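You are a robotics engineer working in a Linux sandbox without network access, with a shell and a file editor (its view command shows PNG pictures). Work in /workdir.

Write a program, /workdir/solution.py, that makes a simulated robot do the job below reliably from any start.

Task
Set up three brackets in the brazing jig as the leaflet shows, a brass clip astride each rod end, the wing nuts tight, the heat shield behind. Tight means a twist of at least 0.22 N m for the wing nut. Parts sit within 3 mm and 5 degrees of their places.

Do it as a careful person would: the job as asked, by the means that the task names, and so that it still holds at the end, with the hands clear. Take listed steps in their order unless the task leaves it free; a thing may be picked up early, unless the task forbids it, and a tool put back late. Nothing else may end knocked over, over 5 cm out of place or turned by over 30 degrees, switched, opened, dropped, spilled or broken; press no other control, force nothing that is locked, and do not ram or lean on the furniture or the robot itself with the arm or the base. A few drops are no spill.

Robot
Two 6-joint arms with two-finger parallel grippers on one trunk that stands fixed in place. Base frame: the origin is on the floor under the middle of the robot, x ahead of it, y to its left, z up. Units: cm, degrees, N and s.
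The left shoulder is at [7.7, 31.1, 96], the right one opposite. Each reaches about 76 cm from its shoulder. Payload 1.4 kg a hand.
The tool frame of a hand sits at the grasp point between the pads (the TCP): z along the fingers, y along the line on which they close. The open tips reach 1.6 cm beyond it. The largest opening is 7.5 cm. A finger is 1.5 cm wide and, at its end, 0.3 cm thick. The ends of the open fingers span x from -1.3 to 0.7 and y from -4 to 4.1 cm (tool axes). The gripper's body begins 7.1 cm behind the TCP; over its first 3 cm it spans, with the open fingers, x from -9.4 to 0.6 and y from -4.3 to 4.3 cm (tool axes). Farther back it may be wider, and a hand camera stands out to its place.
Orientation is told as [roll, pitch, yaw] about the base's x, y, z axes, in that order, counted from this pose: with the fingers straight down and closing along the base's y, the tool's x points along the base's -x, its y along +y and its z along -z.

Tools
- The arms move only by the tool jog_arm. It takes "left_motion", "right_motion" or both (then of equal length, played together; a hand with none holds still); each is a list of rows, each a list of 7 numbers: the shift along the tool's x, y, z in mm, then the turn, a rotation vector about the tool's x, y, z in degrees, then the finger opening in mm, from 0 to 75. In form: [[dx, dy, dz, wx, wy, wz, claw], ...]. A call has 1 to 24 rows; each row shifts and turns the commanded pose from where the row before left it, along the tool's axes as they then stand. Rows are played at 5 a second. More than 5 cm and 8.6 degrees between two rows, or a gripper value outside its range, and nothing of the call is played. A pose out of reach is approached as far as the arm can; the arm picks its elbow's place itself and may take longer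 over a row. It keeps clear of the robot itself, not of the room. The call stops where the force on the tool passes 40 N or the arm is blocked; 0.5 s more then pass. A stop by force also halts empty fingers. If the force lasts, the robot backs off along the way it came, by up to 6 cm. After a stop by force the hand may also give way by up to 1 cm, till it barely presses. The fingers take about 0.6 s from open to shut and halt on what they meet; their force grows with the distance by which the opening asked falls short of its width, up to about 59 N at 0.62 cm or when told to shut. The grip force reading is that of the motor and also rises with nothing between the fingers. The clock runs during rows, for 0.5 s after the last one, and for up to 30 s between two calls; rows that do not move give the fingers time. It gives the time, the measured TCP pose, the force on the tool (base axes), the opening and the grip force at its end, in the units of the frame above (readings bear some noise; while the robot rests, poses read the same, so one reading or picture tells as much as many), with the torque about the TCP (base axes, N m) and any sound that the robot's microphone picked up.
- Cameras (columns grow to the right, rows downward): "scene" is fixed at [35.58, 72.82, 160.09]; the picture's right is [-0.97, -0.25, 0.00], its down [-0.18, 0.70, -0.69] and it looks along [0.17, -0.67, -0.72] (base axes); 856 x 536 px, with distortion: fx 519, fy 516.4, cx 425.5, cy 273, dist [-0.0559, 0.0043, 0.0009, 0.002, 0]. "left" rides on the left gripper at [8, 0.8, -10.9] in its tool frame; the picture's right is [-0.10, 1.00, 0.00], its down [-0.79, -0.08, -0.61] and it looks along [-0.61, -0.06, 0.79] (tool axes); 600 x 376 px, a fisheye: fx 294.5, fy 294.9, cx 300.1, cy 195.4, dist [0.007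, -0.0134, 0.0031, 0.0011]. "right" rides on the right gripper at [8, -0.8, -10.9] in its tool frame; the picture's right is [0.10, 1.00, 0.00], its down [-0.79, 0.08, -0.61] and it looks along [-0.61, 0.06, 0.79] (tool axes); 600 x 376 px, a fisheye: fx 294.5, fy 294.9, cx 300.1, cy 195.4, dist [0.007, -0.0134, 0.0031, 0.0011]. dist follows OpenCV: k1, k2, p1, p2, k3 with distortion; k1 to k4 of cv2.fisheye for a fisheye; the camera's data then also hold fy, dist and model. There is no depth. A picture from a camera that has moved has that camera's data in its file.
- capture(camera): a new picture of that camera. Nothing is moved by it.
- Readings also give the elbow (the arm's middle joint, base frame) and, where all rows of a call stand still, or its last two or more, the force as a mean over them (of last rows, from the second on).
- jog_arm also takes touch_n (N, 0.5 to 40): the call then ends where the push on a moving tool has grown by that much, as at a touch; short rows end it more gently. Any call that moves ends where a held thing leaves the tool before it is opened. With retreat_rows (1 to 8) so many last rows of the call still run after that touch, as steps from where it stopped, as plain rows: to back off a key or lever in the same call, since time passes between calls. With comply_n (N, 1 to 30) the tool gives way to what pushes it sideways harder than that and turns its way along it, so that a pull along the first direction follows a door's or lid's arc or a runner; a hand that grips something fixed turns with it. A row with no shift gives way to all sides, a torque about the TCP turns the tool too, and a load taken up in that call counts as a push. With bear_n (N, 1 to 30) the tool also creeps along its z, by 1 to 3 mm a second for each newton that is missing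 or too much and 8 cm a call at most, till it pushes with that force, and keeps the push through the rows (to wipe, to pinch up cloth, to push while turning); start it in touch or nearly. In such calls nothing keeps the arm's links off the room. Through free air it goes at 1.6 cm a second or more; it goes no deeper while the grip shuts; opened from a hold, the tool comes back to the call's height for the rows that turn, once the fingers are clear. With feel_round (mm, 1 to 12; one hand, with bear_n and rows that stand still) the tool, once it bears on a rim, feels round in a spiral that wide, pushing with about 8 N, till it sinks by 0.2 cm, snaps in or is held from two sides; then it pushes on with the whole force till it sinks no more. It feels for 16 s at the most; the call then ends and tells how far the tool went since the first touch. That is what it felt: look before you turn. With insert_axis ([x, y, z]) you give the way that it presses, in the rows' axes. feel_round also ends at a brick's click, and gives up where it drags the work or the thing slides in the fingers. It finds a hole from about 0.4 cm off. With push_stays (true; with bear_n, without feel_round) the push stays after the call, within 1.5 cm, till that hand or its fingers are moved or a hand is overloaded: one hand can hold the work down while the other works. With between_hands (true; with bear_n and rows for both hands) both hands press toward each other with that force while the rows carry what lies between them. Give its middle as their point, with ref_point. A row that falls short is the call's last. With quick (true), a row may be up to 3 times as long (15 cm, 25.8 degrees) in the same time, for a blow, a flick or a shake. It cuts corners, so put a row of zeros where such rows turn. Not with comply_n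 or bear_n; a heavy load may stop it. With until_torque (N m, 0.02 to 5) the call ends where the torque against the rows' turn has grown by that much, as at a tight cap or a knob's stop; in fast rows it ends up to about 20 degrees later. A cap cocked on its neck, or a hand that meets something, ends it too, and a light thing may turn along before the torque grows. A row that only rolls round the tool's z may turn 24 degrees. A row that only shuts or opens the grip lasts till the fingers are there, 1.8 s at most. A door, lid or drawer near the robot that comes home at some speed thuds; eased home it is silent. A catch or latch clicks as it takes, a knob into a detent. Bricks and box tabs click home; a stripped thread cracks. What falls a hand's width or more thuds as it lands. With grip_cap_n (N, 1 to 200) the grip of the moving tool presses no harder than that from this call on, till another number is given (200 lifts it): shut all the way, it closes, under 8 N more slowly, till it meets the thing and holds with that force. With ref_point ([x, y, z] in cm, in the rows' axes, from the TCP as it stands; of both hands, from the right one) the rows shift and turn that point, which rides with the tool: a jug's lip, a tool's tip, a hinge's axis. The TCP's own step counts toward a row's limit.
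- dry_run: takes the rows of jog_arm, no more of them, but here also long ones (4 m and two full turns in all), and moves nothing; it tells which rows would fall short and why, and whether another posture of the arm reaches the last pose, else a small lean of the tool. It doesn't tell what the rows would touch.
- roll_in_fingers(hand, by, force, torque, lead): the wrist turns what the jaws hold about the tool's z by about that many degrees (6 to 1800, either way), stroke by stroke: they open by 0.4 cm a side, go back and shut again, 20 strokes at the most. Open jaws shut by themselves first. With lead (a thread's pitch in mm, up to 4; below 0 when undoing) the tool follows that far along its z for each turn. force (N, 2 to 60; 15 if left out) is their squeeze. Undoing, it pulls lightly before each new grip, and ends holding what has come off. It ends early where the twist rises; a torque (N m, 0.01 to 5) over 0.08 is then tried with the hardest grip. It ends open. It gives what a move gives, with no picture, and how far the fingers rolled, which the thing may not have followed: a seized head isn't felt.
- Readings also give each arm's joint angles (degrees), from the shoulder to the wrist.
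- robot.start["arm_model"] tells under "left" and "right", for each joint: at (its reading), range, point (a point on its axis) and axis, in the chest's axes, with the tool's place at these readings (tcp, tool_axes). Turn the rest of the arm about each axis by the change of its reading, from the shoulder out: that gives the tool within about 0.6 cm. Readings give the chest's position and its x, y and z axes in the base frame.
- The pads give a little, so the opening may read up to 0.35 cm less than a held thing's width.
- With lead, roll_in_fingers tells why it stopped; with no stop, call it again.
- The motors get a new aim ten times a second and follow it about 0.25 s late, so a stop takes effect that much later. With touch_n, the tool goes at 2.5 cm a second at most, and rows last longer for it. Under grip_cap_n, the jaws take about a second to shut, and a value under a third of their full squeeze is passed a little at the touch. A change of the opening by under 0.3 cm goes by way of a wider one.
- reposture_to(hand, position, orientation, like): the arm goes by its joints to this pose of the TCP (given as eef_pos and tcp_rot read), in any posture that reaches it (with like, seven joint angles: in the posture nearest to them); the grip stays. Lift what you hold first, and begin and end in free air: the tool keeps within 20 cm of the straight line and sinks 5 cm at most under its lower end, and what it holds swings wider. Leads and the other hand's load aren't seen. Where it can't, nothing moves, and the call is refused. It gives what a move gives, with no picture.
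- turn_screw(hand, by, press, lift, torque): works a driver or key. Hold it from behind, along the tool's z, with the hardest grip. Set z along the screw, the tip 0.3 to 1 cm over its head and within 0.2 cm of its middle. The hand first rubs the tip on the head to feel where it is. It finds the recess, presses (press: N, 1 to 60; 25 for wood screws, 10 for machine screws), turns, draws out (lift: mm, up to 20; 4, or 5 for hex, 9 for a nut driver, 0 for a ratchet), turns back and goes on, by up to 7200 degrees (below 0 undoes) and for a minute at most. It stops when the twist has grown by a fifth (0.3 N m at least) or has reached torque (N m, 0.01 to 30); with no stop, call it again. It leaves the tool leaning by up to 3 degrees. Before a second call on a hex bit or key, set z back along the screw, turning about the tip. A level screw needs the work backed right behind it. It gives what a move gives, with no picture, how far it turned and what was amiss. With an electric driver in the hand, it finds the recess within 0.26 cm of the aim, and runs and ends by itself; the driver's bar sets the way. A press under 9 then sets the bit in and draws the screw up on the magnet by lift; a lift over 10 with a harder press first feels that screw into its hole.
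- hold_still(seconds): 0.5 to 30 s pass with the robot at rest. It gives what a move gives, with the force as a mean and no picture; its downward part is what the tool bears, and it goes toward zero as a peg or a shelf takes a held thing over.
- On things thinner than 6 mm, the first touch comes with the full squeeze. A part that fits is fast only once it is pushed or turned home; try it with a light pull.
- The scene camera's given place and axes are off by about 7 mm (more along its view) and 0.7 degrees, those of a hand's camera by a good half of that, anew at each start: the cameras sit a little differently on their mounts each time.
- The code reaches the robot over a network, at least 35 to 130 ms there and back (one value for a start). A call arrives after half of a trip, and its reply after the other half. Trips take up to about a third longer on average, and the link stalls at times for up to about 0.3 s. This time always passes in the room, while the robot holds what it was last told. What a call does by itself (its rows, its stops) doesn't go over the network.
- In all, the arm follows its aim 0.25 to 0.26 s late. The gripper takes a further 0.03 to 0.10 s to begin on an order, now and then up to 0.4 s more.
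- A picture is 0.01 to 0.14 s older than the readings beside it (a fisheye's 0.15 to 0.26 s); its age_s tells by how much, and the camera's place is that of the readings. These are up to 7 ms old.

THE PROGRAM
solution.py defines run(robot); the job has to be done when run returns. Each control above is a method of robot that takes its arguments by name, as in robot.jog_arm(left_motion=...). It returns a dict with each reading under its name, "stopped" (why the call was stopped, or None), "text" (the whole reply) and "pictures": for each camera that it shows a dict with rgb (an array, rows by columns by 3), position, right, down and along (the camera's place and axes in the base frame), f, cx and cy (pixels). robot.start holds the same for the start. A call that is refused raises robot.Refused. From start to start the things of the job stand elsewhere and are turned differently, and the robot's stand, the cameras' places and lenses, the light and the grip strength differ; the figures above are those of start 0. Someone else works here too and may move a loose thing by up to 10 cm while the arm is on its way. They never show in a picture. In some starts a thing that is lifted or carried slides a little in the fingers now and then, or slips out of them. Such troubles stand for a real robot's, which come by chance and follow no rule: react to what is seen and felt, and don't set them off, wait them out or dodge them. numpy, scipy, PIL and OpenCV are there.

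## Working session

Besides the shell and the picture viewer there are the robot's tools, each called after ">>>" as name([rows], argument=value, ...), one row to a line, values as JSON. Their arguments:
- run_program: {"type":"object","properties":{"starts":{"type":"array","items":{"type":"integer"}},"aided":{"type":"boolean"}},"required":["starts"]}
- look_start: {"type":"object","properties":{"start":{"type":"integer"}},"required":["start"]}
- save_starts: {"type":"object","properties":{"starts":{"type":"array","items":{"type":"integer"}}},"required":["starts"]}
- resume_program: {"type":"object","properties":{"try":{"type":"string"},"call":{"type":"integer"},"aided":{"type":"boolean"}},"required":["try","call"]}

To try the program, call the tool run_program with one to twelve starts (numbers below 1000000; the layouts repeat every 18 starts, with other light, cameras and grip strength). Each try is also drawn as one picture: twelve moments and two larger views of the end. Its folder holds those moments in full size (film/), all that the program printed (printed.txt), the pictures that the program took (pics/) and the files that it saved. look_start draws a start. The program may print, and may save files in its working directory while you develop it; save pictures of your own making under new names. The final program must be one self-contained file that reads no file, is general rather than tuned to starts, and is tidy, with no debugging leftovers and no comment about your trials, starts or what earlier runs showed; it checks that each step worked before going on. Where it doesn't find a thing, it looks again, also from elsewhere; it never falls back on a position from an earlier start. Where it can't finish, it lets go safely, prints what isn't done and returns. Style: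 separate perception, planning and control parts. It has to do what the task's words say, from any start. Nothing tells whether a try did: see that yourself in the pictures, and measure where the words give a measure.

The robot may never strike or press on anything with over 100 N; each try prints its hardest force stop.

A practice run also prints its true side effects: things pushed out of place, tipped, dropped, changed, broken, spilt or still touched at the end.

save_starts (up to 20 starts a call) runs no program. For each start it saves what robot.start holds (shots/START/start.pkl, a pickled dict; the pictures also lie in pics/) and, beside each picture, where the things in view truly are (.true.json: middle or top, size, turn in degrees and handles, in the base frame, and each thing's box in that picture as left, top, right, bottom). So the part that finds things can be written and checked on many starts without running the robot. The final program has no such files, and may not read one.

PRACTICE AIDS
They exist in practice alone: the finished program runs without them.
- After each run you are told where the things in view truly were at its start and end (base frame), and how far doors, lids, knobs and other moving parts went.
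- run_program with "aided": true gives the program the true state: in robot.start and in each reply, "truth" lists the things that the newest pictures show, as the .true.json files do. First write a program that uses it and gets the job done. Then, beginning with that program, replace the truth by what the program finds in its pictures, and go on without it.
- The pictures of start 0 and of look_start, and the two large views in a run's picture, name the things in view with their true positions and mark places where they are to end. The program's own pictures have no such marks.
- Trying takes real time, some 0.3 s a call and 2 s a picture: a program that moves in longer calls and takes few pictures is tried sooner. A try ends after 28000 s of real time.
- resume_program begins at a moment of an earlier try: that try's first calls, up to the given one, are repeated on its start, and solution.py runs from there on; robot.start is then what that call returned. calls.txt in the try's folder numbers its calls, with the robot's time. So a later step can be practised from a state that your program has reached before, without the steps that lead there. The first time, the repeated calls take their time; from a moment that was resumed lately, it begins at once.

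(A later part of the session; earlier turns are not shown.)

```bash
cd /workdir; cat src/a_geometry.py src/b_models.py src/c_vision.py
```

```text
import collections
import copy
import functools
import itertools
import math

import cv2
import numpy as np
from scipy.optimize import linprog
from scipy.spatial import ConvexHull
from scipy.spatial.transform import Rotation

# =============================================================================
# Geometry (cm and degrees; a pose is a 4 x 4 matrix)
# =============================================================================

X, Y, Z = np.eye(3)


def rot(axis, degrees):
    """Rotation matrix about a unit axis."""
    x, y, z = axis
    k = np.array([[0, -z, y], [z, 0, -x], [-y, x, 0]], float)
    angle = math.radians(degrees)
    return np.eye(3) + math.sin(angle) * k + (1 - math.cos(angle)) * k @ k


def pose(place=(0, 0, 0), turn=None):
    out = np.eye(4)
    out[:3, 3] = place
    if turn is not None:
        out[:3, :3] = turn
    return out


def flat_pose(x, y, z, yaw=0.0):
    return pose((x, y, z), rot(Z, yaw))


def inverse(a):
    return pose(-a[:3, :3].T @ a[:3, 3], a[:3, :3].T)


def carry(a, points):
    """The points of a frame, seen from the frame in which it has the pose a."""
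    return np.asarray(points, float) @ a[:3, :3].T + a[:3, 3]


def shifted(a, shift):
    return pose(a[:3, 3] + shift, a[:3, :3])


def turned(a, turn, pivot):
    """The pose a after a turn about a point, both given in the outer frame."""
    return pose(pivot + turn @ (a[:3, 3] - pivot), turn @ a[:3, :3])


def step_pose(step):
    """Pose from a shift and a rotation vector in degrees."""
    angle = np.linalg.norm(step[3:])
    return pose(step[:3], rot(np.asarray(step[3:]) / angle, angle) if angle > 1e-9 else None)


def pose_step(a):
    return np.r_[a[:3, 3], Rotation.from_matrix(a[:3, :3]).as_rotvec(degrees=True)]


def adjoint(a):
    """Takes a small step in the axes of a pose to the same motion in the axes of the outer frame."""
    out = np.zeros((6, 6))
    out[:3, :3] = out[3:, 3:] = a[:3, :3]
    out[:3, 3:] = np.radians(np.cross(a[:3, 3], a[:3, :3].T).T)
    return out


def between(a, b, share):
    """The pose at a share of the straight way from a to b."""
    return a @ step_pose(pose_step(inverse(a) @ b) * share)


def distance(a, b):
    return float(np.linalg.norm(a[:3, 3] - b[:3, 3]))


def angle_between(a, b):
    return math.degrees(math.acos(np.clip((np.trace(a[:3, :3].T @ b[:3, :3]) - 1) / 2, -1, 1)))


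def yaw_of(a):
    return math.degrees(math.atan2(a[1, 0], a[0, 0]))


def tilt_of(a):
    return math.degrees(math.acos(np.clip(a[2, 2], -1, 1)))


def wrap(degrees, period=360.0):
    return (degrees + period / 2) % period - period / 2


def unit(v):
    v = np.asarray(v, float)
    return v / np.maximum(np.linalg.norm(v, axis=-1, keepdims=True), 1e-12)


def box(xs, ys, zs):
    return np.array(list(itertools.product(xs, ys, zs)), float)


def grid(spans, step):
    """Shifts that fill a box with the given half widths."""
    return box(*(np.arange(-round(span / step), round(span / step) + 1) * step for span in spans))


def prism(outline, low, high):
    return np.array([(x, y, z) for z in (low, high) for x, y in outline], float)


def arc(x, y, radius, first=0.0, last=360.0, count=25):
    angles = np.radians(np.linspace(first, last, count))
    return np.c_[x + radius * np.cos(angles), y + radius * np.sin(angles)]


def lathe(x, y, profile):
    """Points of a round upright body; the profile lists (radius, height)."""
    return np.array([(u, v, z) for radius, z in profile for u, v in arc(x, y, radius)[:-1]])


class Shape:
    """A rigid body made of convex pieces, with points along the edges that a camera may see.

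    A brass body is told by its colour, which shows only its silhouette.
    """

    def __init__(self, spacing=0.25, brass=False):
        self.spacing, self.brass = spacing, brass
        self.pieces = []
        self._edges = []

    def add(self, points, shade=0, edges=True, keep=None, crease=32.0):
        """Add a convex piece. shade is -1 or 1 if it shows darker or lighter than what lies round it."""
        hull = ConvexHull(points)
        corners = hull.points[hull.vertices]
        middle = (corners.min(0) + corners.max(0)) / 2
        planes = hull.equations[np.unique(hull.equations.round(5), axis=0, return_index=True)[1]]
        self.pieces.append((planes, middle, np.linalg.norm(corners - middle, axis=1).max(), corners))
        for face, (triangle, neighbours) in enumerate(zip(hull.simplices, hull.neighbors)):
            for k, other in enumerate(neighbours):
                one, two = hull.equations[face, :3], hull.equations[other, :3]
                if edges and other > face and one @ two < 0.9999:
                    a, b = hull.points[np.delete(triangle, k)]
                    if keep is None or keep(a, b):
                        self._edges.append((a, b, one, two, one @ two < math.cos(math.radians(crease)), shade))
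        return self

    def mark(self, line, normal):
        """Add a line that lies on a face, such as the rim of a hole."""
        normal = np.array(normal, float)
        self._edges += [(a, b, normal, normal, True, 0) for a, b in zip(line, line[1:])]
        return self

    def samples(self):
        """Points, tangents, the two faces' normals, whether sharp, shade and length of edge."""
        rows = []
        for a, b, one, two, sharp, shade in self._edges:
            length = np.linalg.norm(b - a)
            count = max(1, round(length / self.spacing))
            for share in (np.arange(count) + 0.5) / count:
                rows.append((a + share * (b - a), (b - a) / length, one, two, sharp, shade, length / count))
        return [np.array(column) for column in zip(*rows)]

    def corners(self):
        return np.concatenate([piece[3] for piece in self.pieces])

    def middle(self):
        return (self.corners.min(0) + self.corners.max(0)) / 2

    def radius(self):
        return np.linalg.norm(self.corners - self.middle, axis=1).max()

    def balls(self):
        """The middles and radii of the pieces."""
        return np.array([piece[1] for piece in self.pieces]), np.array([piece[2] for piece in self.pieces])

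    def hides(self, eye, points, slack=0.03):
        """Which of the points the body hides from the eye (all in its own frame)."""
        hidden = np.zeros(len(points), bool)
        lengths = np.linalg.norm(points - eye, axis=1)
        rays = (points - eye) / lengths[:, None]
        middles, radii = self.balls
        along = rays @ (middles - eye).T
        close = (((middles - eye) ** 2).sum(1) - along ** 2 < radii ** 2) & (along - radii < lengths[:, None])
        for index in np.flatnonzero(close.any(0)):
            planes, near = self.pieces[index][0], np.flatnonzero(close[:, index] & ~hidden)
            height = planes[:, :3] @ eye + planes[:, 3] + slack
            slope = rays[near] @ planes[:, :3].T
            reach = -height / np.where(np.abs(slope) < 1e-9, 1e-9, slope)
            enter = np.where(slope < -1e-9, reach, 0).max(1)
            leave = np.where(slope >= -1e-9, reach, np.inf).min(1)
            hidden[near] = enter < np.minimum(leave, lengths[near] + 5 * min(slack, 0))
        return hidden

    def gap(self, points):
        """About how far each point lies outside the body; below zero inside."""
        gaps = np.full(len(points), np.inf)
        for planes, _, _, _ in self.pieces:
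            gaps = np.minimum(gaps, (points @ planes[:, :3].T + planes[:, 3]).max(1))
        return gaps

    def columns(self, where, cell):
        """For each piece at a pose: the cells of a level grid that it covers, and its bottom and top there."""
        for planes, _, _, corners in self.pieces:
            corners, planes = carry(where, corners)[:, :2] / cell, planes @ inverse(where)
            low, high = np.ceil(corners.min(0)).astype(int), np.floor(corners.max(0)).astype(int)
            cells = np.mgrid[low[0]:high[0] + 1, low[1]:high[1] + 1].reshape(2, -1).T
            under = planes[:, 2] < -1e-6
            heights = -(cell * cells @ planes[:, :2].T + planes[:, 3]) / np.where(under, planes[:, 2], planes[:, 2] + 2e-6)
            bottom, top = heights[:, under].max(1), heights[:, ~under].min(1)
            yield cells[top > bottom], bottom[top > bottom], top[top > bottom]

    def underside(self, where, cell=0.1):
        """Points of the body's lower faces at a pose."""
        return np.concatenate([np.c_[cells * cell, bottom] for cells, bottom, _ in self.columns(where, cell)])


# =============================================================================
# Models: the things of the job, the hand and the arm
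# =============================================================================

TABLE = 74.0
BOARD = 74.9
JIG_TOP = 81.2
STATIONS = (11.5, 0.0, -11.5)
STUD_TOP = 3.7
FORK_X = 9.0
NEAREST = 17.0
TABLE_EDGE = -20.5
IN_HOLDERS = flat_pose(13.0, 0, 0)
PEDESTALS = (-11.45, -3.45, 4.6)
THREAD = 0.65


def ring(x, y, radius, z):
    return np.c_[arc(x, y, radius, count=17), np.full(17, z)]


def tube(a, b, radius):
    side = unit(np.cross(b - a, Z))
    section = arc(0, 0, radius, count=17)[:-1] @ np.array([side, Z])
    return np.r_[a + section, b + section]


def jig_shape():
    shape = Shape(0.3)
    shape.add(box((-10.78, 10.78), (-16.97, 16.97), (-0.8, 0)), keep=lambda a, b: min(a[2], b[2]) > -0.1)
    shape.add(box((-11.1, 11.1), (-17.5, 17.5), (TABLE - JIG_TOP, -0.8)), edges=False)
    shape.add(box((-10.5, 10.5), (-20.0, 20.0), (TABLE - JIG_TOP, TABLE - JIG_TOP + 0.6)), edges=False)
    for y in STATIONS:
        shape.add(box((-7.97, -4.4), (y - 2.97, y + 4.17), (0, 0.76)))
        shape.add(box((-1.55, 6.4), (y - 2.57, y + 2.57), (0, 0.98)))
        shape.add([(u, v, z) for radius, z in ((2.02, 0.98), (2.02, 1.35), (1.88, 1.51))
                   for u, v in (*arc(3.02, y, radius, -90, 90, 13), (-1.55, y + radius), (-1.55, y - radius))], crease=60)
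        shape.add(lathe(0, y, [(0.36, 1.51), (0.36, STUD_TOP - 0.08), (0.28, STUD_TOP)]), crease=80)
        for u, v, low, high in ((-7.38, 3.4, 0.76, 1.62), (-7.38, -0.8, 0.76, 1.62), (6.11, 0, 0.98, 2.1)):
            shape.add(lathe(u, y + v, [(0.27, low), (0.27, low + 0.58), (0.06, high)]), crease=80)
    for side in (1, -1):
        for face in (1, -1):
            shape.add([(FORK_X + face * x, side * y, z) for y in (9.42, 11.61)
                       for x, z in ((0.69, 0), (1.0, 0), (0.69, 2.1), (1.02, 2.74))], shade=-1, crease=170)
        shape.add(box((FORK_X - 1, FORK_X + 1), (side * 11.61, side * 11.84), (0, 1.93)), shade=-1, crease=170)
    return shape


def sheet_shape():
    shape = Shape().add(prism([(2.41, 4.9), (-2.41, 4.9), (-2.41, -3.16), (2.41, -4.93)], 0, 0.2), crease=170)
    return shape.mark(ring(-1.19, 3.47, 0.34, 0.2), Z).mark(ring(-1.19, -0.74, 0.34, 0.2), Z)


def rod_shape():
    shape = Shape()
    bend = np.c_[arc(3.13, 0, 2.42, -90, 90, 11), np.full(11, 0.3)]
    for end in bend[[0, -1]]:
        shape.add(tube(end - 8.95 * X, end, 0.3), keep=lambda a, b: min(a[0], b[0]) < 0, crease=170)
    for a, b in zip(bend, bend[1:]):
        shape.add(tube(a, b, 0.3), keep=lambda p, q: np.linalg.norm(p - q) > 0.3, crease=170)
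    return shape


def clip_shape():
    shape = Shape(0.1, brass=True)
    for side in (1, -1):
        shape.add(box((-0.6, 0.6), (side * 0.36, side * 0.5), (0, 0.68)), shade=1, crease=170)
    top = [(x, side * y, z) for x in (-0.6, 0.6) for side in (1, -1) for y, z in ((0.5, 0.68), (0.465, 0.78), (0.38, 0.82))]
    return shape.add(top, shade=1, crease=170)


def strap_shape():
    shape = Shape(0.2).add(box((-1, 1), (-3.19, 3.19), (0.39, 1.38)),
                           keep=lambda a, b: max(a[2], b[2]) > 1 or abs(a[1] - b[1]) > 1)
    for side in (1, -1):
        shape.add(box((-1, 1), (side * 2.82, side * 3.19), (0, 0.39)), keep=lambda a, b: min(a[2], b[2]) < 0.1)
    return shape.mark(ring(0, 0, 0.46, 1.38), Z).mark(ring(0, 0, 0.46, 0.39), -Z)


def nut_shape():
    shape = Shape(0.15).add(lathe(0, 0, [(0.85, 0), (0.85, 1.03)])).mark(ring(0, 0, 0.34, 1.03), Z)
    wing = ((0.75, 0.1), (1.91, 1.19), (1.91, 1.76), (1.73, 2.04), (1.1, 2.04), (0.57, 1.03))
    for side in (1, -1):
        shape.add([(side * x, y, z) for y in (-0.19, 0.19) for x, z in wing], crease=170)
    return shape


def board_shape(blocks, plain=()):
    shape = Shape(0.5).add(box((-16, 16), (-12, 12), (-0.8, 0)))
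    for index, (xs, ys, height) in enumerate([*blocks, *plain]):
        shape.add(box(xs, ys, (0, height)), edges=index < len(blocks))
    return shape


def finger_shape(side):
    """One finger, with its pad in the plane y = 0 of the tool frame."""
    tip = box((-0.79, 0.58), (0.06 * side, 0.3 * side), (1.6,))
    knee, root = ([(far, 0.06 * side, z), (near, 0.06 * side, z), (near, thick * side, z), (far / 2, thick * side * 0.55, z)]
                  for far, near, thick, z in ((-2.7, 0.67, 0.77, -1.29), (-4.54, 0.7, 2.0, -4.3)))
    shape = Shape(0.2)
    for points in (np.r_[tip, knee], np.r_[knee, root]):
        shape.add(points, shade=-1, keep=lambda a, b: abs(a[2] - b[2]) > 0.01 or a[2] > 1, crease=170)
    return shape.add(np.r_[root, box((-7.5, 0.8), (0, 3.0 * side), (-7.1,))], edges=False)


SHAPES = {
    "jig": jig_shape(), "sheet": sheet_shape(), "rod": rod_shape(), "clip": clip_shape(),
    "strap": strap_shape(), "nut": nut_shape(),
    "shield": Shape(0.4).add(box((-0.6, 0.6), (-11.5, 11.5), (0, 7.6))),
    "sheet board": board_shape([((13 + face * 0.65, 13 + face * 1.68), (y - 1.12, y + 1.12), 1.83)
                                for face in (1, -1) for y in (8, -8)],
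                               [((x - 1.24, x + 1.24), (2.2, 8.9), 0.9) for x in PEDESTALS]),
    "rod board": board_shape([((x - 0.48, x + 0.48), (-11.4, 11.4), 1.0) for x in (11.15, 2.5)]),
}
# Per part: how many, the period of its turn about the upright, and the ways in which it can lie.
UPRIGHT = np.eye(3)
KINDS = {
    "sheet": (3, 360, [UPRIGHT, rot(X, 180)]),
    "rod": (3, 360, [UPRIGHT]),
    "clip": (6, 180, [UPRIGHT, rot(X, 90), rot(Y, 90), rot(X, 180)]),
    "strap": (3, 180, [UPRIGHT, rot(Y, 90), rot(Y, 180)]),
    "nut": (3, 180, [UPRIGHT, rot(X, 180), rot(X, 110)]),
    "shield": (1, 180, [UPRIGHT, rot(Y, 90)]),
}
WEIGHTS = {"sheet": 0.4, "rod": 0.3, "clip": 0.0, "strap": 0.45, "nut": 0.1, "shield": 1.2}
# How far a part can shift and turn on its seat.
PLAY = {"sheet": ((0.05, 0.05, 0.02), (0.2, 0.2, 1.2)), "rod": ((0.08, 0.08, 0.02), (0.2, 0.2, 1.0)),
        "clip": ((0.3, 0.04, 0.02), (1.0, 1.0, 2.5)), "strap": ((0.06, 0.06, 0.03), (0.3, 0.3, 3.0)),
        "nut": ((0.04, 0.04, 0.15), (1.0, 1.0, 8.0)), "shield": ((0.06, 0.08, 0.02), (0.1, 1.5, 0.3))}
FINGERS = {side: finger_shape(side) for side in (1, -1)}
PAD = np.array([(0.58, 0, 1.6), (-0.79, 0, 1.6), (-4.54, 0, -4.3), (0.7, 0, -4.3)])
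PALM = Shape().add(box((-9.4, 0.9), (-4.6, 4.6), (-16.0, -6.6)), edges=False)
< truncated lines 363-449 >
..., float).T)
        self.told = pose(data["position"], axes.as_matrix())
        self.size = np.array(self.rgb.shape[1::-1])
        self.gain = 170.0 / max(float(np.percentile(self.rgb.max(2), 90)), 30.0)
        self.rgb *= self.gain
        self.colours = cv2.GaussianBlur(self.rgb, (0, 0), 0.6)
        grey = self.colours.mean(2, keepdims=True)
        self.show(grey + self.SATURATION * cv2.GaussianBlur(self.colours - grey, (0, 0), 0.5), 1)

    def show(self, smooth, mask):
        self.smooth, self.mask, self._ridges, self._brass = smooth, mask, {}, None
        self.slopes = [mask * cv2.Sobel(smooth, cv2.CV_32F, *order, scale=0.125) for order in ((1, 0), (0, 1))]
        return self

    @property
    def brass(self):
        """The picture in shades of grey that are light where there is little blue, as on brass, or a spot of glare."""
        if self._brass is None:
            _, green, blue = cv2.split(self.colours)
            glare = cv2.morphologyEx(np.clip((green / self.gain - 205) / 40, 0, 1), cv2.MORPH_TOPHAT, np.ones((27, 27)))
            yellow = np.maximum((green - blue) / (np.minimum(green + blue, 220) + 25), 0)
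            shades = 60 + 300 * (yellow + glare * np.maximum(0.42 - yellow, 0))
            self._brass = copy.copy(self).show(cv2.merge([shades] * 3), self.mask)
        return self._brass

    def pixels(self, points):
        """Where points of the camera's frame show."""
        x, y, z = np.moveaxis(points, -1, 0)
        k = self.dist.tolist()
        if self.fisheye:
            radius = np.maximum(np.hypot(x, y), 1e-9)
            angle = np.arctan2(radius, z)
            a = angle * angle
            scale = angle * (1 + a * (k[0] + a * (k[1] + a * (k[2] + a * k[3])))) / radius
            return np.stack([x * scale, y * scale], -1) * self.focal + self.centre
        x, y = x / np.maximum(z, 1e-3), y / np.maximum(z, 1e-3)
        a = np.minimum(x * x + y * y, 2.0)
        scale = 1 + a * (k[0] + a * (k[1] + a * k[4]))
        return np.stack([x * scale + 2 * k[2] * x * y + k[3] * (a + 2 * x * x),
                         y * scale + 2 * k[3] * x * y + k[2] * (a + 2 * y * y)], -1) * self.focal + self.centre

    def covers(self, pixels, margin=3.0):
        inside = ((pixels > margin) & (pixels < self.size - 1 - margin)).all(-1)
        if self.fisheye:
            inside &= np.linalg.norm(pixels - self.centre, axis=-1) < 1.0 * self.focal[0] - margin
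        return inside

    @staticmethod
    def sample(image, pixels):
        maps = pixels.astype(np.float32)
        return cv2.remap(image, maps[..., 0], maps[..., 1], cv2.INTER_LINEAR, borderMode=cv2.BORDER_REPLICATE)

    def without(self, strokes):
        """The picture with its edges wiped out along some strokes (pairs of pixels)."""
        mask = np.ones(self.rgb.shape[:2], np.uint8)
        cv2.polylines(mask, list(np.rint(strokes).astype(np.int32)), False, 0, 3)
        return copy.copy(self).show(self.smooth, mask[..., None])

    def ridges(self, blur):
        """For each of some directions, how much of an edge across it lies near each pixel."""
        if not self._ridges:
            light = cv2.GaussianBlur(self.smooth.mean(2), (0, 0), 2.0) + 40.0
            gx, gy = self.slopes
            xx, xy, yy = (cv2.transform(a * b, np.ones((1, 3))) for a, b in ((gx, gx), (gx, gy), (gy, gy)))
            blind = ~self.covers(np.moveaxis(np.indices(self.size[::-1])[::-1], 0, -1))
            self._ridges[0] = []
            for angle in np.arange(self.DIRECTIONS) * math.pi / self.DIRECTIONS:
                c, s = math.cos(angle), math.sin(angle)
                across = np.maximum(c * c * xx + 2 * c * s * xy + s * s * yy, 0)
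                edge = np.maximum(np.sqrt(across) - 1.5 * np.sqrt(np.maximum(xx + yy - across, 0)), 0) / light
                edge = edge / (edge + 0.06)
                edge[blind] = 0
                self._ridges[0].append(edge - 0.7 * cv2.blur(edge, (25, 25)))
        if blur not in self._ridges:
            self._ridges[blur] = np.array([cv2.GaussianBlur(edge, (0, 0), blur) for edge in self._ridges[0]])
        return self._ridges[blur]


class Outline:
    """The edge points of some bodies that a picture should show.

    bodies and screens list (shape, pose) in a frame of the caller's choice, and camera is the
    camera's pose in that frame. Screens only hide things; share tells how much of the outline is
    in view. A step is a shift of the bodies and a turn about the middle of the points.
    """

    MODEL_ERROR = 0.03

    def __init__(self, picture, camera, bodies, screens=()):
        self.picture, self.view = picture.brass if bodies[0][0].brass else picture, inverse(camera)
        eye = camera[:3, 3]
        columns = []
        for shape, where in bodies:
            points, tangents, one, two, sharp, shade, length = shape.samples
            own_eye = carry(inverse(where), eye)
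            to_eye = unit(own_eye - points)
            faces = np.c_[(one * to_eye).sum(1), (two * to_eye).sum(1)]
            rim = (faces > 0).sum(1) == 1
            seen = rim | (sharp & (faces.min(1) > 0.08))
            outward = unit(np.cross(tangents, to_eye))
            outward *= np.sign((outward * (one + two)).sum(1))[:, None]
            if shape.brass:
                seen[seen] = ~shape.hides(own_eye, (points + 0.09 * outward - 3 * to_eye)[seen], 0.0)
            turn = where[:3, :3].T
            columns.append((carry(where, points[seen]), tangents[seen] @ turn, outward[seen] @ turn,
                            (shade * rim)[seen], length[seen]))
        columns = [np.concatenate(column) for column in zip(*columns)]
        ahead = carry(self.view, columns[0])
        keep = np.flatnonzero(picture.covers(picture.pixels(ahead)) & (ahead[:, 2] > 1))
        shares = [len(keep) / len(ahead)]
        for group, slack in ((bodies, 0.03), (screens, -0.05)):
            before = max(len(keep), 1)
            for shape, where in group:
                back = inverse(where)
                keep = keep[~shape.hides(carry(back, eye), carry(back, columns[0][keep]), slack)]
            shares.append(len(keep) / before)
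        self.share = shares[0] * shares[2]
        self.points, self.tangents, self.outward, self.shade, self.lengths = (column[keep] for column in columns)
        self.middle = self.points.mean(0) if len(keep) else np.zeros(3)
        self.place(np.zeros(6))

    def motion(self, step):
        """A step as a change of pose."""
        return pose(self.middle) @ step_pose(step) @ pose(-self.middle)

    def place(self, step):
        """Find the points' pixels and normals after a step, and how a further step moves them."""
        view = self.view @ self.motion(step)
        ahead = carry(view, self.points)
        self.pixels = self.picture.pixels(ahead)
        slopes = (self.picture.pixels(ahead[:, None] + 0.01 * view[:3, :3].T) - self.pixels[:, None]) / 0.01
        along, out = (np.einsum("nk,nkp->np", vectors, slopes) for vectors in (self.tangents, self.outward))
        self.normals = unit(along)[:, ::-1] * (1, -1)
        self.normals *= np.where((self.normals * out).sum(1) < 0, -1, 1)[:, None]
        self.strokes = self.pixels[:, None] + (along * self.lengths[:, None])[:, None] * [[-0.5], [0.5]]
        self.weights = np.minimum(np.linalg.norm(along, axis=1) * self.lengths / 4.0, 1.0)
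        self.size = self.weights.sum()
        self.slack = np.hypot(1.0, self.MODEL_ERROR * self.picture.focal[0] / np.linalg.norm(ahead, axis=1))
        pull = np.einsum("nkp,np->nk", slopes, self.normals / self.slack[:, None])
        self.rows = np.c_[pull, np.radians(np.cross(self.points - self.middle, pull))]

    def measure(self, span):
        """How far along its normal each point finds an edge (in units of its slack), and how clear that is (0 to 1)."""
        picture = self.picture
        steps = np.arange(-math.ceil(span) - 1, math.ceil(span) + 1.1, 0.5)
        spots = self.pixels[:, None] + steps[:, None] * (self.normals * self.slack[:, None])[:, None]
        gx, gy = (picture.sample(s, spots) for s in picture.slopes)
        nx, ny = self.normals[:, 0, None, None], self.normals[:, 1, None, None]
        across, along = gx * nx + gy * ny, gy * nx - gx * ny
        strength = np.linalg.norm(across, axis=2)
        light = picture.sample(picture.smooth, spots).mean(2) + 40.0
        clear = np.maximum(strength - np.linalg.norm(along, axis=2), 0) / light
        clear[across.sum(2) * self.shade[:, None] > 0] = 0
        clear = clear / (clear + 0.05)
        peak = (strength[:, 1:-1] >= strength[:, :-2]) & (strength[:, 1:-1] > strength[:, 2:])
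        merit = peak * clear[:, 1:-1] * np.exp(-0.5 * (steps[1:-1] / (0.6 * span)) ** 2)
        rows, best = np.arange(len(spots)), merit.argmax(1) + 1
        before, at, after = (strength[rows, best + k] for k in (-1, 0, 1))
        offsets = steps[best] + 0.25 * np.clip((before - after) / np.minimum(before - 2 * at + after, -1e-6), -1, 1)
        return offsets, clear[rows, best] * (merit.max(1) > 0)

    def support(self):
        """For each point, how well the picture bears it out (0 to 1)."""
        offsets, clear = self.measure(2.5)
        return np.minimum(clear / 0.5, 1) * np.exp(-0.5 * offsets ** 2)

    def match(self, steps, blur, most=100):
        """How well the picture's edges match after each of many steps, or of many plain shifts."""
        picture, turn = self.picture, self.view[:3, :3]
        chosen = np.searchsorted(np.cumsum(self.weights) / self.size, (np.arange(most) + 0.5) / most)
        angles = np.arctan2(self.normals[chosen, 1], self.normals[chosen, 0])
        layers = np.round(angles / math.pi * picture.DIRECTIONS).astype(int) % picture.DIRECTIONS
        arms = (self.points[chosen] - self.middle).astype(np.float32)
        maps, scores = picture.ridges(blur), []
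        for part in np.array_split(steps, 1 + len(steps) // 1000):
            turns = turn @ Rotation.from_rotvec(part[:, 3:], degrees=True).as_matrix() if part.shape[1] > 3 else turn[None]
            points = arms @ turns.transpose(0, 2, 1).astype(np.float32)
            points = points + carry(self.view, self.middle + part[:, :3]).astype(np.float32)[:, None]
            spots = np.clip(np.rint(picture.pixels(points)), 0, picture.size - 1).astype(int)
            scores.append(maps[layers, spots[..., 1], spots[..., 0]].mean(1))
        return np.concatenate(scores)

    def guesses(self, spread, count):
        """Some distinct steps that match well, given the covariance of the step."""
        moves = np.sqrt(self.weights / self.size)[:, None] * self.rows
        metric = moves.T @ moves
        doubt = math.sqrt(np.trace(metric @ spread))
        if doubt < 1.0 or not count:
            return []
        blurs = (4.0, 4.0, 2.0, 2.0, 1.0) if doubt > 6 and self.size > 40 else (2.0, 2.0, 1.0, 1.0)
        random = np.random.default_rng(0)
        normal = random.normal(size=(int(np.clip(60 * doubt ** 2, 300, 5000)), 6))
        steps = 1.3 * normal @ np.linalg.cholesky(spread + 1e-9 * np.eye(6)).T
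        scores = self.match(steps, blurs[0], 60) - 0.001 * (normal ** 2).sum(1)
        # What is still in doubt once the outline is placed to within a few pixels.
        rest = spread - spread @ np.linalg.solve(metric @ spread + (2 * blurs[0]) ** 2 * np.eye(6), metric @ spread)
        found = []
        for _ in range(count if doubt > 3 else 1):
            step, cloud = steps[scores.argmax()], (rest + rest.T) / 2
            scores[np.einsum("ni,ij,nj->n", steps - step, metric, steps - step) < (2 * blurs[0]) ** 2] = -np.inf
            for blur in blurs:
                tries = np.r_[[step], random.multivariate_normal(step, cloud, 200)]
                best = tries[np.argsort(-self.match(tries, blur, 80))[:16]]
                step, cloud = best.mean(0), 0.8 * np.cov(best.T) + 0.2 * cloud
            found.append(step)
        return found


class Fit:
    """Where a picture shows some bodies that were expected, within a covariance, at their given poses.

    motion takes them from there to where they are seen. information and pull tell, for steps
    about the anchor, how firmly the picture holds them there and which way it still draws them.
    merit is about the share of the outline that is borne out; evidence also grows with its length.
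    """

    EDGE_NOISE = 0.6
    MODEL_NOISE = 0.02

    def __init__(self, picture, camera, bodies, screens, spread, motion):
        back = inverse(motion)
        self.outline = outline = Outline(picture, back @ camera, bodies, [(s, back @ w) for s, w in screens])
        self.merit = self.evidence = 0.0
        if outline.size < 4:
            return
        self.anchor = pose(outline.middle)
        to_anchor = adjoint(inverse(self.anchor))
        spread = to_anchor @ spread @ to_anchor.T
        expected, step = pose_step(inverse(self.anchor) @ back @ self.anchor), np.zeros(6)
        for span in (4.0, 3.0, 3.0, 2.0, 2.0):
            offsets, clear = outline.measure(span)
            weights = outline.weights * clear / (1 + (offsets / (0.3 * span)) ** 2) ** 2 / self.EDGE_NOISE ** 2
            held = outline.rows.T @ (outline.rows * weights[:, None])
            pull = outline.rows.T @ (weights * offsets) + held @ step
            strain = np.linalg.solve(np.eye(6) + held @ spread, pull - held @ expected)
            step = expected + spread @ strain
            outline.place(step)
        extent = math.sqrt(((outline.points - outline.middle) ** 2).sum(1).mean())
        floor = np.repeat((self.MODEL_NOISE, math.degrees(self.MODEL_NOISE / extent)), 3) ** 2
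        soften = np.linalg.inv(np.eye(6) + held * floor)
        self.motion = motion @ outline.motion(step)
        self.information, self.pull = soften @ held, soften @ (pull - held @ step)
        self.merit = float(outline.support() @ outline.weights / outline.size - 0.004 * strain @ spread @ strain)
        self.evidence = outline.size * max(self.merit - 0.25, 1e-3)

    def outweighs(self, other, margin):
        """Whether this fit is better than another, and not merely by hiding the edges that do not match."""
        return self.merit > other.merit and self.evidence > other.evidence + margin * other.outline.size


def best_fit(picture, camera, bodies, screens, spread, guesses=3, possible=None):
    """The best Fit, of a possible motion, from the expected pose and some guesses; None if too little is in view."""
    outline = Outline(picture, camera, bodies, screens)
    if outline.size < 6:
        return None
    to_middle = adjoint(pose(-outline.middle))
    steps = [np.zeros(6)] + outline.guesses(to_middle @ spread @ to_middle.T, guesses)
    fits = [Fit(picture, camera, bodies, screens, spread, outline.motion(step)) for step in steps]
    fits = [fit for fit in fits if fit.evidence and (possible is None or possible(fit.motion))]
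    return max(fits, key=lambda fit: fit.evidence, default=None)
```

```bash
cd /workdir; sed -n 130,202p src/b_models.py; sed -n 1,25p src/c_vision.py; cat src/d_belief.py
```

```text
        "clip": ((0.3, 0.04, 0.02), (1.0, 1.0, 2.5)), "strap": ((0.06, 0.06, 0.03), (0.3, 0.3, 3.0)),
        "nut": ((0.04, 0.04, 0.15), (1.0, 1.0, 8.0)), "shield": ((0.06, 0.08, 0.02), (0.1, 1.5, 0.3))}
FINGERS = {side: finger_shape(side) for side in (1, -1)}
PAD = np.array([(0.58, 0, 1.6), (-0.79, 0, 1.6), (-4.54, 0, -4.3), (0.7, 0, -4.3)])
PALM = Shape().add(box((-9.4, 0.9), (-4.6, 4.6), (-16.0, -6.6)), edges=False)


def pad_inset(points):
    """How far points of the tool frame lie inside the outline of the pads."""
    sides = unit(np.cross(Y, np.roll(PAD, -1, 0) - PAD))
    sides *= np.sign(((PAD.mean(0) - PAD) * sides).sum(1))[:, None]
    return (points @ sides.T - (PAD * sides).sum(1)).min(-1)


def hand_bodies(tool, opening):
    return [(FINGERS[side], tool @ pose((0, side * opening / 2, 0))) for side in (1, -1)] + [(PALM, tool)]


DOWN = np.diag([-1.0, 1.0, -1.0])
SHOULDERS = {"left": np.array([6.0, 30.0, 96.0]), "right": np.array([6.0, -30.0, 96.0])}
UPPER_ARM, FOREARM, ELBOW_BEND = 26.4, math.hypot(24.5, 6.0), math.degrees(math.atan2(6.0, 24.5))
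WRIST_LINK, TOOL_OFFSET = 7.4, np.array([4.4, 0.0, 16.63])
JOINT_LIMITS = np.array([[-100, -40, 14, -88, -84, -118], [100, 100, 165, 88, 84, 118]])


def leaning(azimuth, tilt):
    """The tool's axes when its fingers lean from straight down toward an azimuth."""
    return rot(Z, azimuth) @ rot(Y, -tilt) @ DOWN


def links(joints):
    """The frames of shoulder, elbow, the two wrist joints and tool, seen from the arm's foot."""
    frames = [pose(turn=rot(Z, joints[0])) @ pose((2, 0, 0), rot(Y, joints[1]))]
    frames.append(frames[-1] @ pose((0, 0, UPPER_ARM), rot(Y, joints[2])))
    frames.append(frames[-1] @ pose((-6.0, 0, 24.5), rot(Y, joints[3])))
    frames.append(frames[-1] @ pose((0, 0, WRIST_LINK), rot(X, -joints[4]) @ rot(Z, joints[5])))
    return frames + [frames[-1] @ pose(TOOL_OFFSET)]


def tool_pose(joints):
    return links(joints)[-1]


def joint_twists(joints):
    """For each joint a column: the step, seen from the arm's foot, by which one degree moves the tool."""
    shoulder, elbow, wrist, flange, _ = links(joints)
    points = np.array([np.zeros(3)] + [frame[:3, 3] for frame in (shoulder, elbow, wrist, flange, flange)])
    axes = np.array([Z, shoulder[:3, 1], elbow[:3, 1], wrist[:3, 1], -wrist[:3, 0], flange[:3, 2]])
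    return np.c_[np.radians(np.cross(points, axes)), axes].T


def solve_joints(tools):
    """Joint angles for one tool pose or many, and how far the arm is from being stretched out."""
    turn = tools[..., :3, :3]
    wrist = tools[..., :3, 3] - turn @ TOOL_OFFSET
    swing = np.arctan2(wrist[..., 1], wrist[..., 0])
    c, s = np.cos(swing)[..., None], np.sin(swing)[..., None]
    out, across, up = c * turn[..., 0, :] + s * turn[..., 1, :], c * turn[..., 1, :] - s * turn[..., 0, :], turn[..., 2, :]
    pitch = np.arctan2(out[..., 2], up[..., 2]) % math.tau
    radius = np.hypot(wrist[..., 0], wrist[..., 1]) - 2 - WRIST_LINK * np.sin(pitch)
    height = wrist[..., 2] - WRIST_LINK * np.cos(pitch)
    reach = np.hypot(radius, height)
    elbow = np.arccos(np.clip((reach ** 2 - UPPER_ARM ** 2 - FOREARM ** 2) / (2 * UPPER_ARM * FOREARM), -1, 1))
    lift = np.arctan2(radius, height) - np.arctan2(FOREARM * np.sin(elbow), UPPER_ARM + FOREARM * np.cos(elbow))
    elbow = elbow + math.radians(ELBOW_BEND)
    joints = [swing, lift, elbow, pitch - lift - elbow, np.arcsin(np.clip(across[..., 2], -1, 1)),
              np.arctan2(across[..., 0], across[..., 1])]
    return np.degrees(np.stack(joints, -1)), UPPER_ARM + FOREARM - reach


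def room_to_limits(joints, slack):
    """Degrees to the nearest limit of a joint, below zero beyond it; 1 cm short of the stretched arm counts as 6."""
    return np.minimum(np.minimum(joints - JOINT_LIMITS[0], JOINT_LIMITS[1] - joints).min(-1), 6 * slack - 2)


# =============================================================================
# Perception: pictures, and fitting the edges of known shapes to them
# =============================================================================

class Picture:
    """One camera picture with its lens."""

    DIRECTIONS = 8
    SATURATION = 3.0

    def __init__(self, data):
        self.rgb = np.asarray(data["rgb"], np.float32)
        self.focal = np.array([data["f"], data.get("fy", data["f"])], float)
        self.centre = np.array([data["cx"], data["cy"]], float)
        self.dist = np.asarray(data.get("dist", np.zeros(5)), float)
        self.fisheye = data.get("model") == "fisheye"
        axes = Rotation.from_matrix(np.array([data["right"], data["down"], data["along"]], float).T)
        self.told = pose(data["position"], axes.as_matrix())
        self.size = np.array(self.rgb.shape[1::-1])
        self.gain = 170.0 / max(float(np.percentile(self.rgb.max(2), 90)), 30.0)
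        self.rgb *= self.gain
        self.colours = cv2.GaussianBlur(self.rgb, (0, 0), 0.6)
        grey = self.colours.mean(2, keepdims=True)


# =============================================================================
# Perception: one Kalman filter over the errors of the arms, the cameras and the things
# =============================================================================

def spread_of(shift, turn):
    """Covariance of a step, from standard deviations (one or three each) of its shift and turn."""
    return np.diag(np.r_[np.broadcast_to(shift, 3), np.broadcast_to(turn, 3)].astype(float) ** 2)


class Belief:
    """The joint covariance of the errors of all frames."""

    def __init__(self):
        self.frames = []
        self.cov = np.zeros((0, 0))

    def join(self, frame):
        self.frames.append(frame)
        self.cov = np.pad(self.cov, (0, 6))
        return slice(len(self.cov) - 6, len(self.cov))

    def learn(self, frame, anchor, observer, seen, information, pull=np.zeros(6)):
        """Take in that an anchor on a frame has the pose seen in the frame of an observer."""
        total = np.zeros(len(self.cov))
        for _ in range(3):
            back = inverse(frame.pose @ anchor)
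            rows = adjoint(back) @ (frame.twists() - observer.twists())
            gain = np.linalg.solve(np.eye(6) + rows @ self.cov @ rows.T @ information, rows @ self.cov).T
            miss = pose_step(back @ observer.pose @ seen)
            change = gain @ (information @ (miss + rows @ total) + pull) - total
            total += change
            for other in self.frames:
                other.correct(change[other.span])
            if np.abs(change).max() < 0.3:
                break
        self.cov -= gain @ information @ rows @ self.cov
        self.cov = (self.cov + self.cov.T) / 2


class Frame:
    """An uncertain pose in a parent frame; its error is a step in its own axes."""

    def __init__(self, belief, parent, local, spread):
        self.belief, self.parent, self.local = belief, parent, local
        self.span = belief.join(self)
        belief.cov[self.span, self.span] = spread

    @property
    def pose(self):
        return self.local if self.parent is None else self.parent.pose @ self.local

    def correct(self, step):
        if step.any():
            self.local = self.local @ step_pose(step)

    def own_twists(self):
        return adjoint(self.pose)

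    def twists(self):
        """How each error of the belief moves this frame, as a step in the base frame."""
        rows = np.zeros((6, len(self.belief.cov))) if self.parent is None else self.parent.twists()
        rows[:, self.span] = self.own_twists()
        return rows

    def spread(self, observer):
        """The covariance of this frame's pose against another's, in its own axes."""
        rows = adjoint(inverse(self.pose)) @ (self.twists() - observer.twists())
        return rows @ self.belief.cov @ rows.T

    def loosen(self, spread, axes=None, keep=1.0):
        """Allow for a chance motion, given about a pose of the base frame; keep is what stays of the old error."""
        to_own = np.eye(6) if axes is None else adjoint(inverse(self.pose) @ axes)
        self.belief.cov[self.span] *= keep
        self.belief.cov[:, self.span] *= keep
        self.belief.cov[self.span, self.span] += to_own @ spread @ to_own.T

    def turn_axes(self, turn):
        """Give the frame other axes."""
        rows, cov = adjoint(inverse(turn)), self.belief.cov
        cov[self.span] = rows @ cov[self.span]
        cov[:, self.span] = cov[:, self.span] @ rows.T
        self.local = self.local @ turn

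    def restart(self, where, spread):
        """Forget what was known of the frame, and take it to be at a pose of the base frame."""
        self.local = inverse(self.parent.pose) @ where
        self.loosen(spread, keep=0.0)

    def attach(self, parent):
        """Ride on another frame from now on."""
        rows, cov = adjoint(inverse(self.pose)) @ (self.twists() - parent.twists()), self.belief.cov
        cov[self.span] = rows @ cov
        cov[:, self.span] = cov @ rows.T
        self.local, self.parent = inverse(parent.pose) @ self.pose, parent

    def pin(self, where, spread, observer, axes=None):
        """Take in that the frame is at a pose, within a covariance about some axes, against an observer."""
        axes = where if axes is None else axes
        self.belief.learn(self, inverse(where) @ axes, observer, inverse(observer.pose) @ axes, np.linalg.inv(spread))


class Joints(Frame):
    """The tool as the joint readings give it; its errors are the offsets of those readings."""

    def __init__(self, belief, base):
        super().__init__(belief, base, None, np.diag([0.5, 0.7, 0.7, 3.5, 3.5, 3.5]) ** 2)
        self.readings, self.offsets = np.zeros(6), np.zeros(6)
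        self.correct(np.zeros(6))

    def correct(self, step):
        self.offsets = self.offsets + step
        self.local = tool_pose(self.readings + self.offsets)

    def own_twists(self):
        return adjoint(self.parent.pose) @ joint_twists(self.readings + self.offsets)


class Thing(Frame):
    """A part or a fixture."""

    def __init__(self, belief, parent, kind, local, spread):
        super().__init__(belief, parent, local, spread)
        self.kind, self.shape = kind, SHAPES[kind]
        self.seat, self.merits, self.failures, self.revised = None, [], 0, False

    @property
    def centre(self):
        return carry(self.pose, self.shape.middle)

    @property
    def merit(self):
        """How well the pictures have borne it out."""
        return float(np.mean(self.merits[-3:])) if self.merits else 1.0

    @property
    def body(self):
        return self.shape, self.pose


class Hand:
    """What is believed of one arm: where its tool and camera truly are at given readings."""

    PLAY = spread_of(0.08, 0.22)
    BEND = spread_of(0.3, 0.7)

    def __init__(self, belief, floor, side, start):
        self.side = side
        self.base = Frame(belief, floor, pose(SHOULDERS[side]), spread_of((1.5, 1.5, 1.0), (0.4, 0.4, 0.8)))
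        self.joints = Joints(belief, self.base)
        self.tool = Frame(belief, self.joints, np.eye(4), self.PLAY)
        self.take(start)
        mount = inverse(self.tool.pose) @ Picture(start["pictures"][side]).told
        self.camera = Frame(belief, self.tool, mount, spread_of(0.45, 0.45))

    def take(self, reply):
        """Take the readings of a reply. The play of the joints changes as they move."""
        turn = Rotation.from_euler("xyz", reply[self.side + "_tcp_rot"], degrees=True).as_matrix() @ DOWN
        readings = solve_joints(pose(reply[self.side + "_eef_pos"] - SHOULDERS[self.side], turn))[0]
        moved = np.linalg.norm(readings - self.joints.readings)
        keep = math.exp(-moved / 15.0 - min(moved, 0.5) / 10.0)
        self.tool.local = step_pose(keep * pose_step(self.tool.local))
        self.tool.loosen((1 - keep ** 2) * self.PLAY, keep=keep)
        self.joints.readings = readings
        self.joints.correct(np.zeros(6))
        self.opening = reply[self.side + "_gripper_width"]

    def tool_at(self, readings):
        return self.base.pose @ tool_pose(readings + self.joints.offsets) @ self.tool.local

    def readings_for(self, tools):
        """The readings at which the tool truly has a pose (or many), and the room left to the arm's limits."""
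        joints, slack = solve_joints(inverse(self.base.pose) @ tools @ inverse(self.tool.local))
        readings = joints - self.joints.offsets
        return readings, room_to_limits(readings, slack)
```

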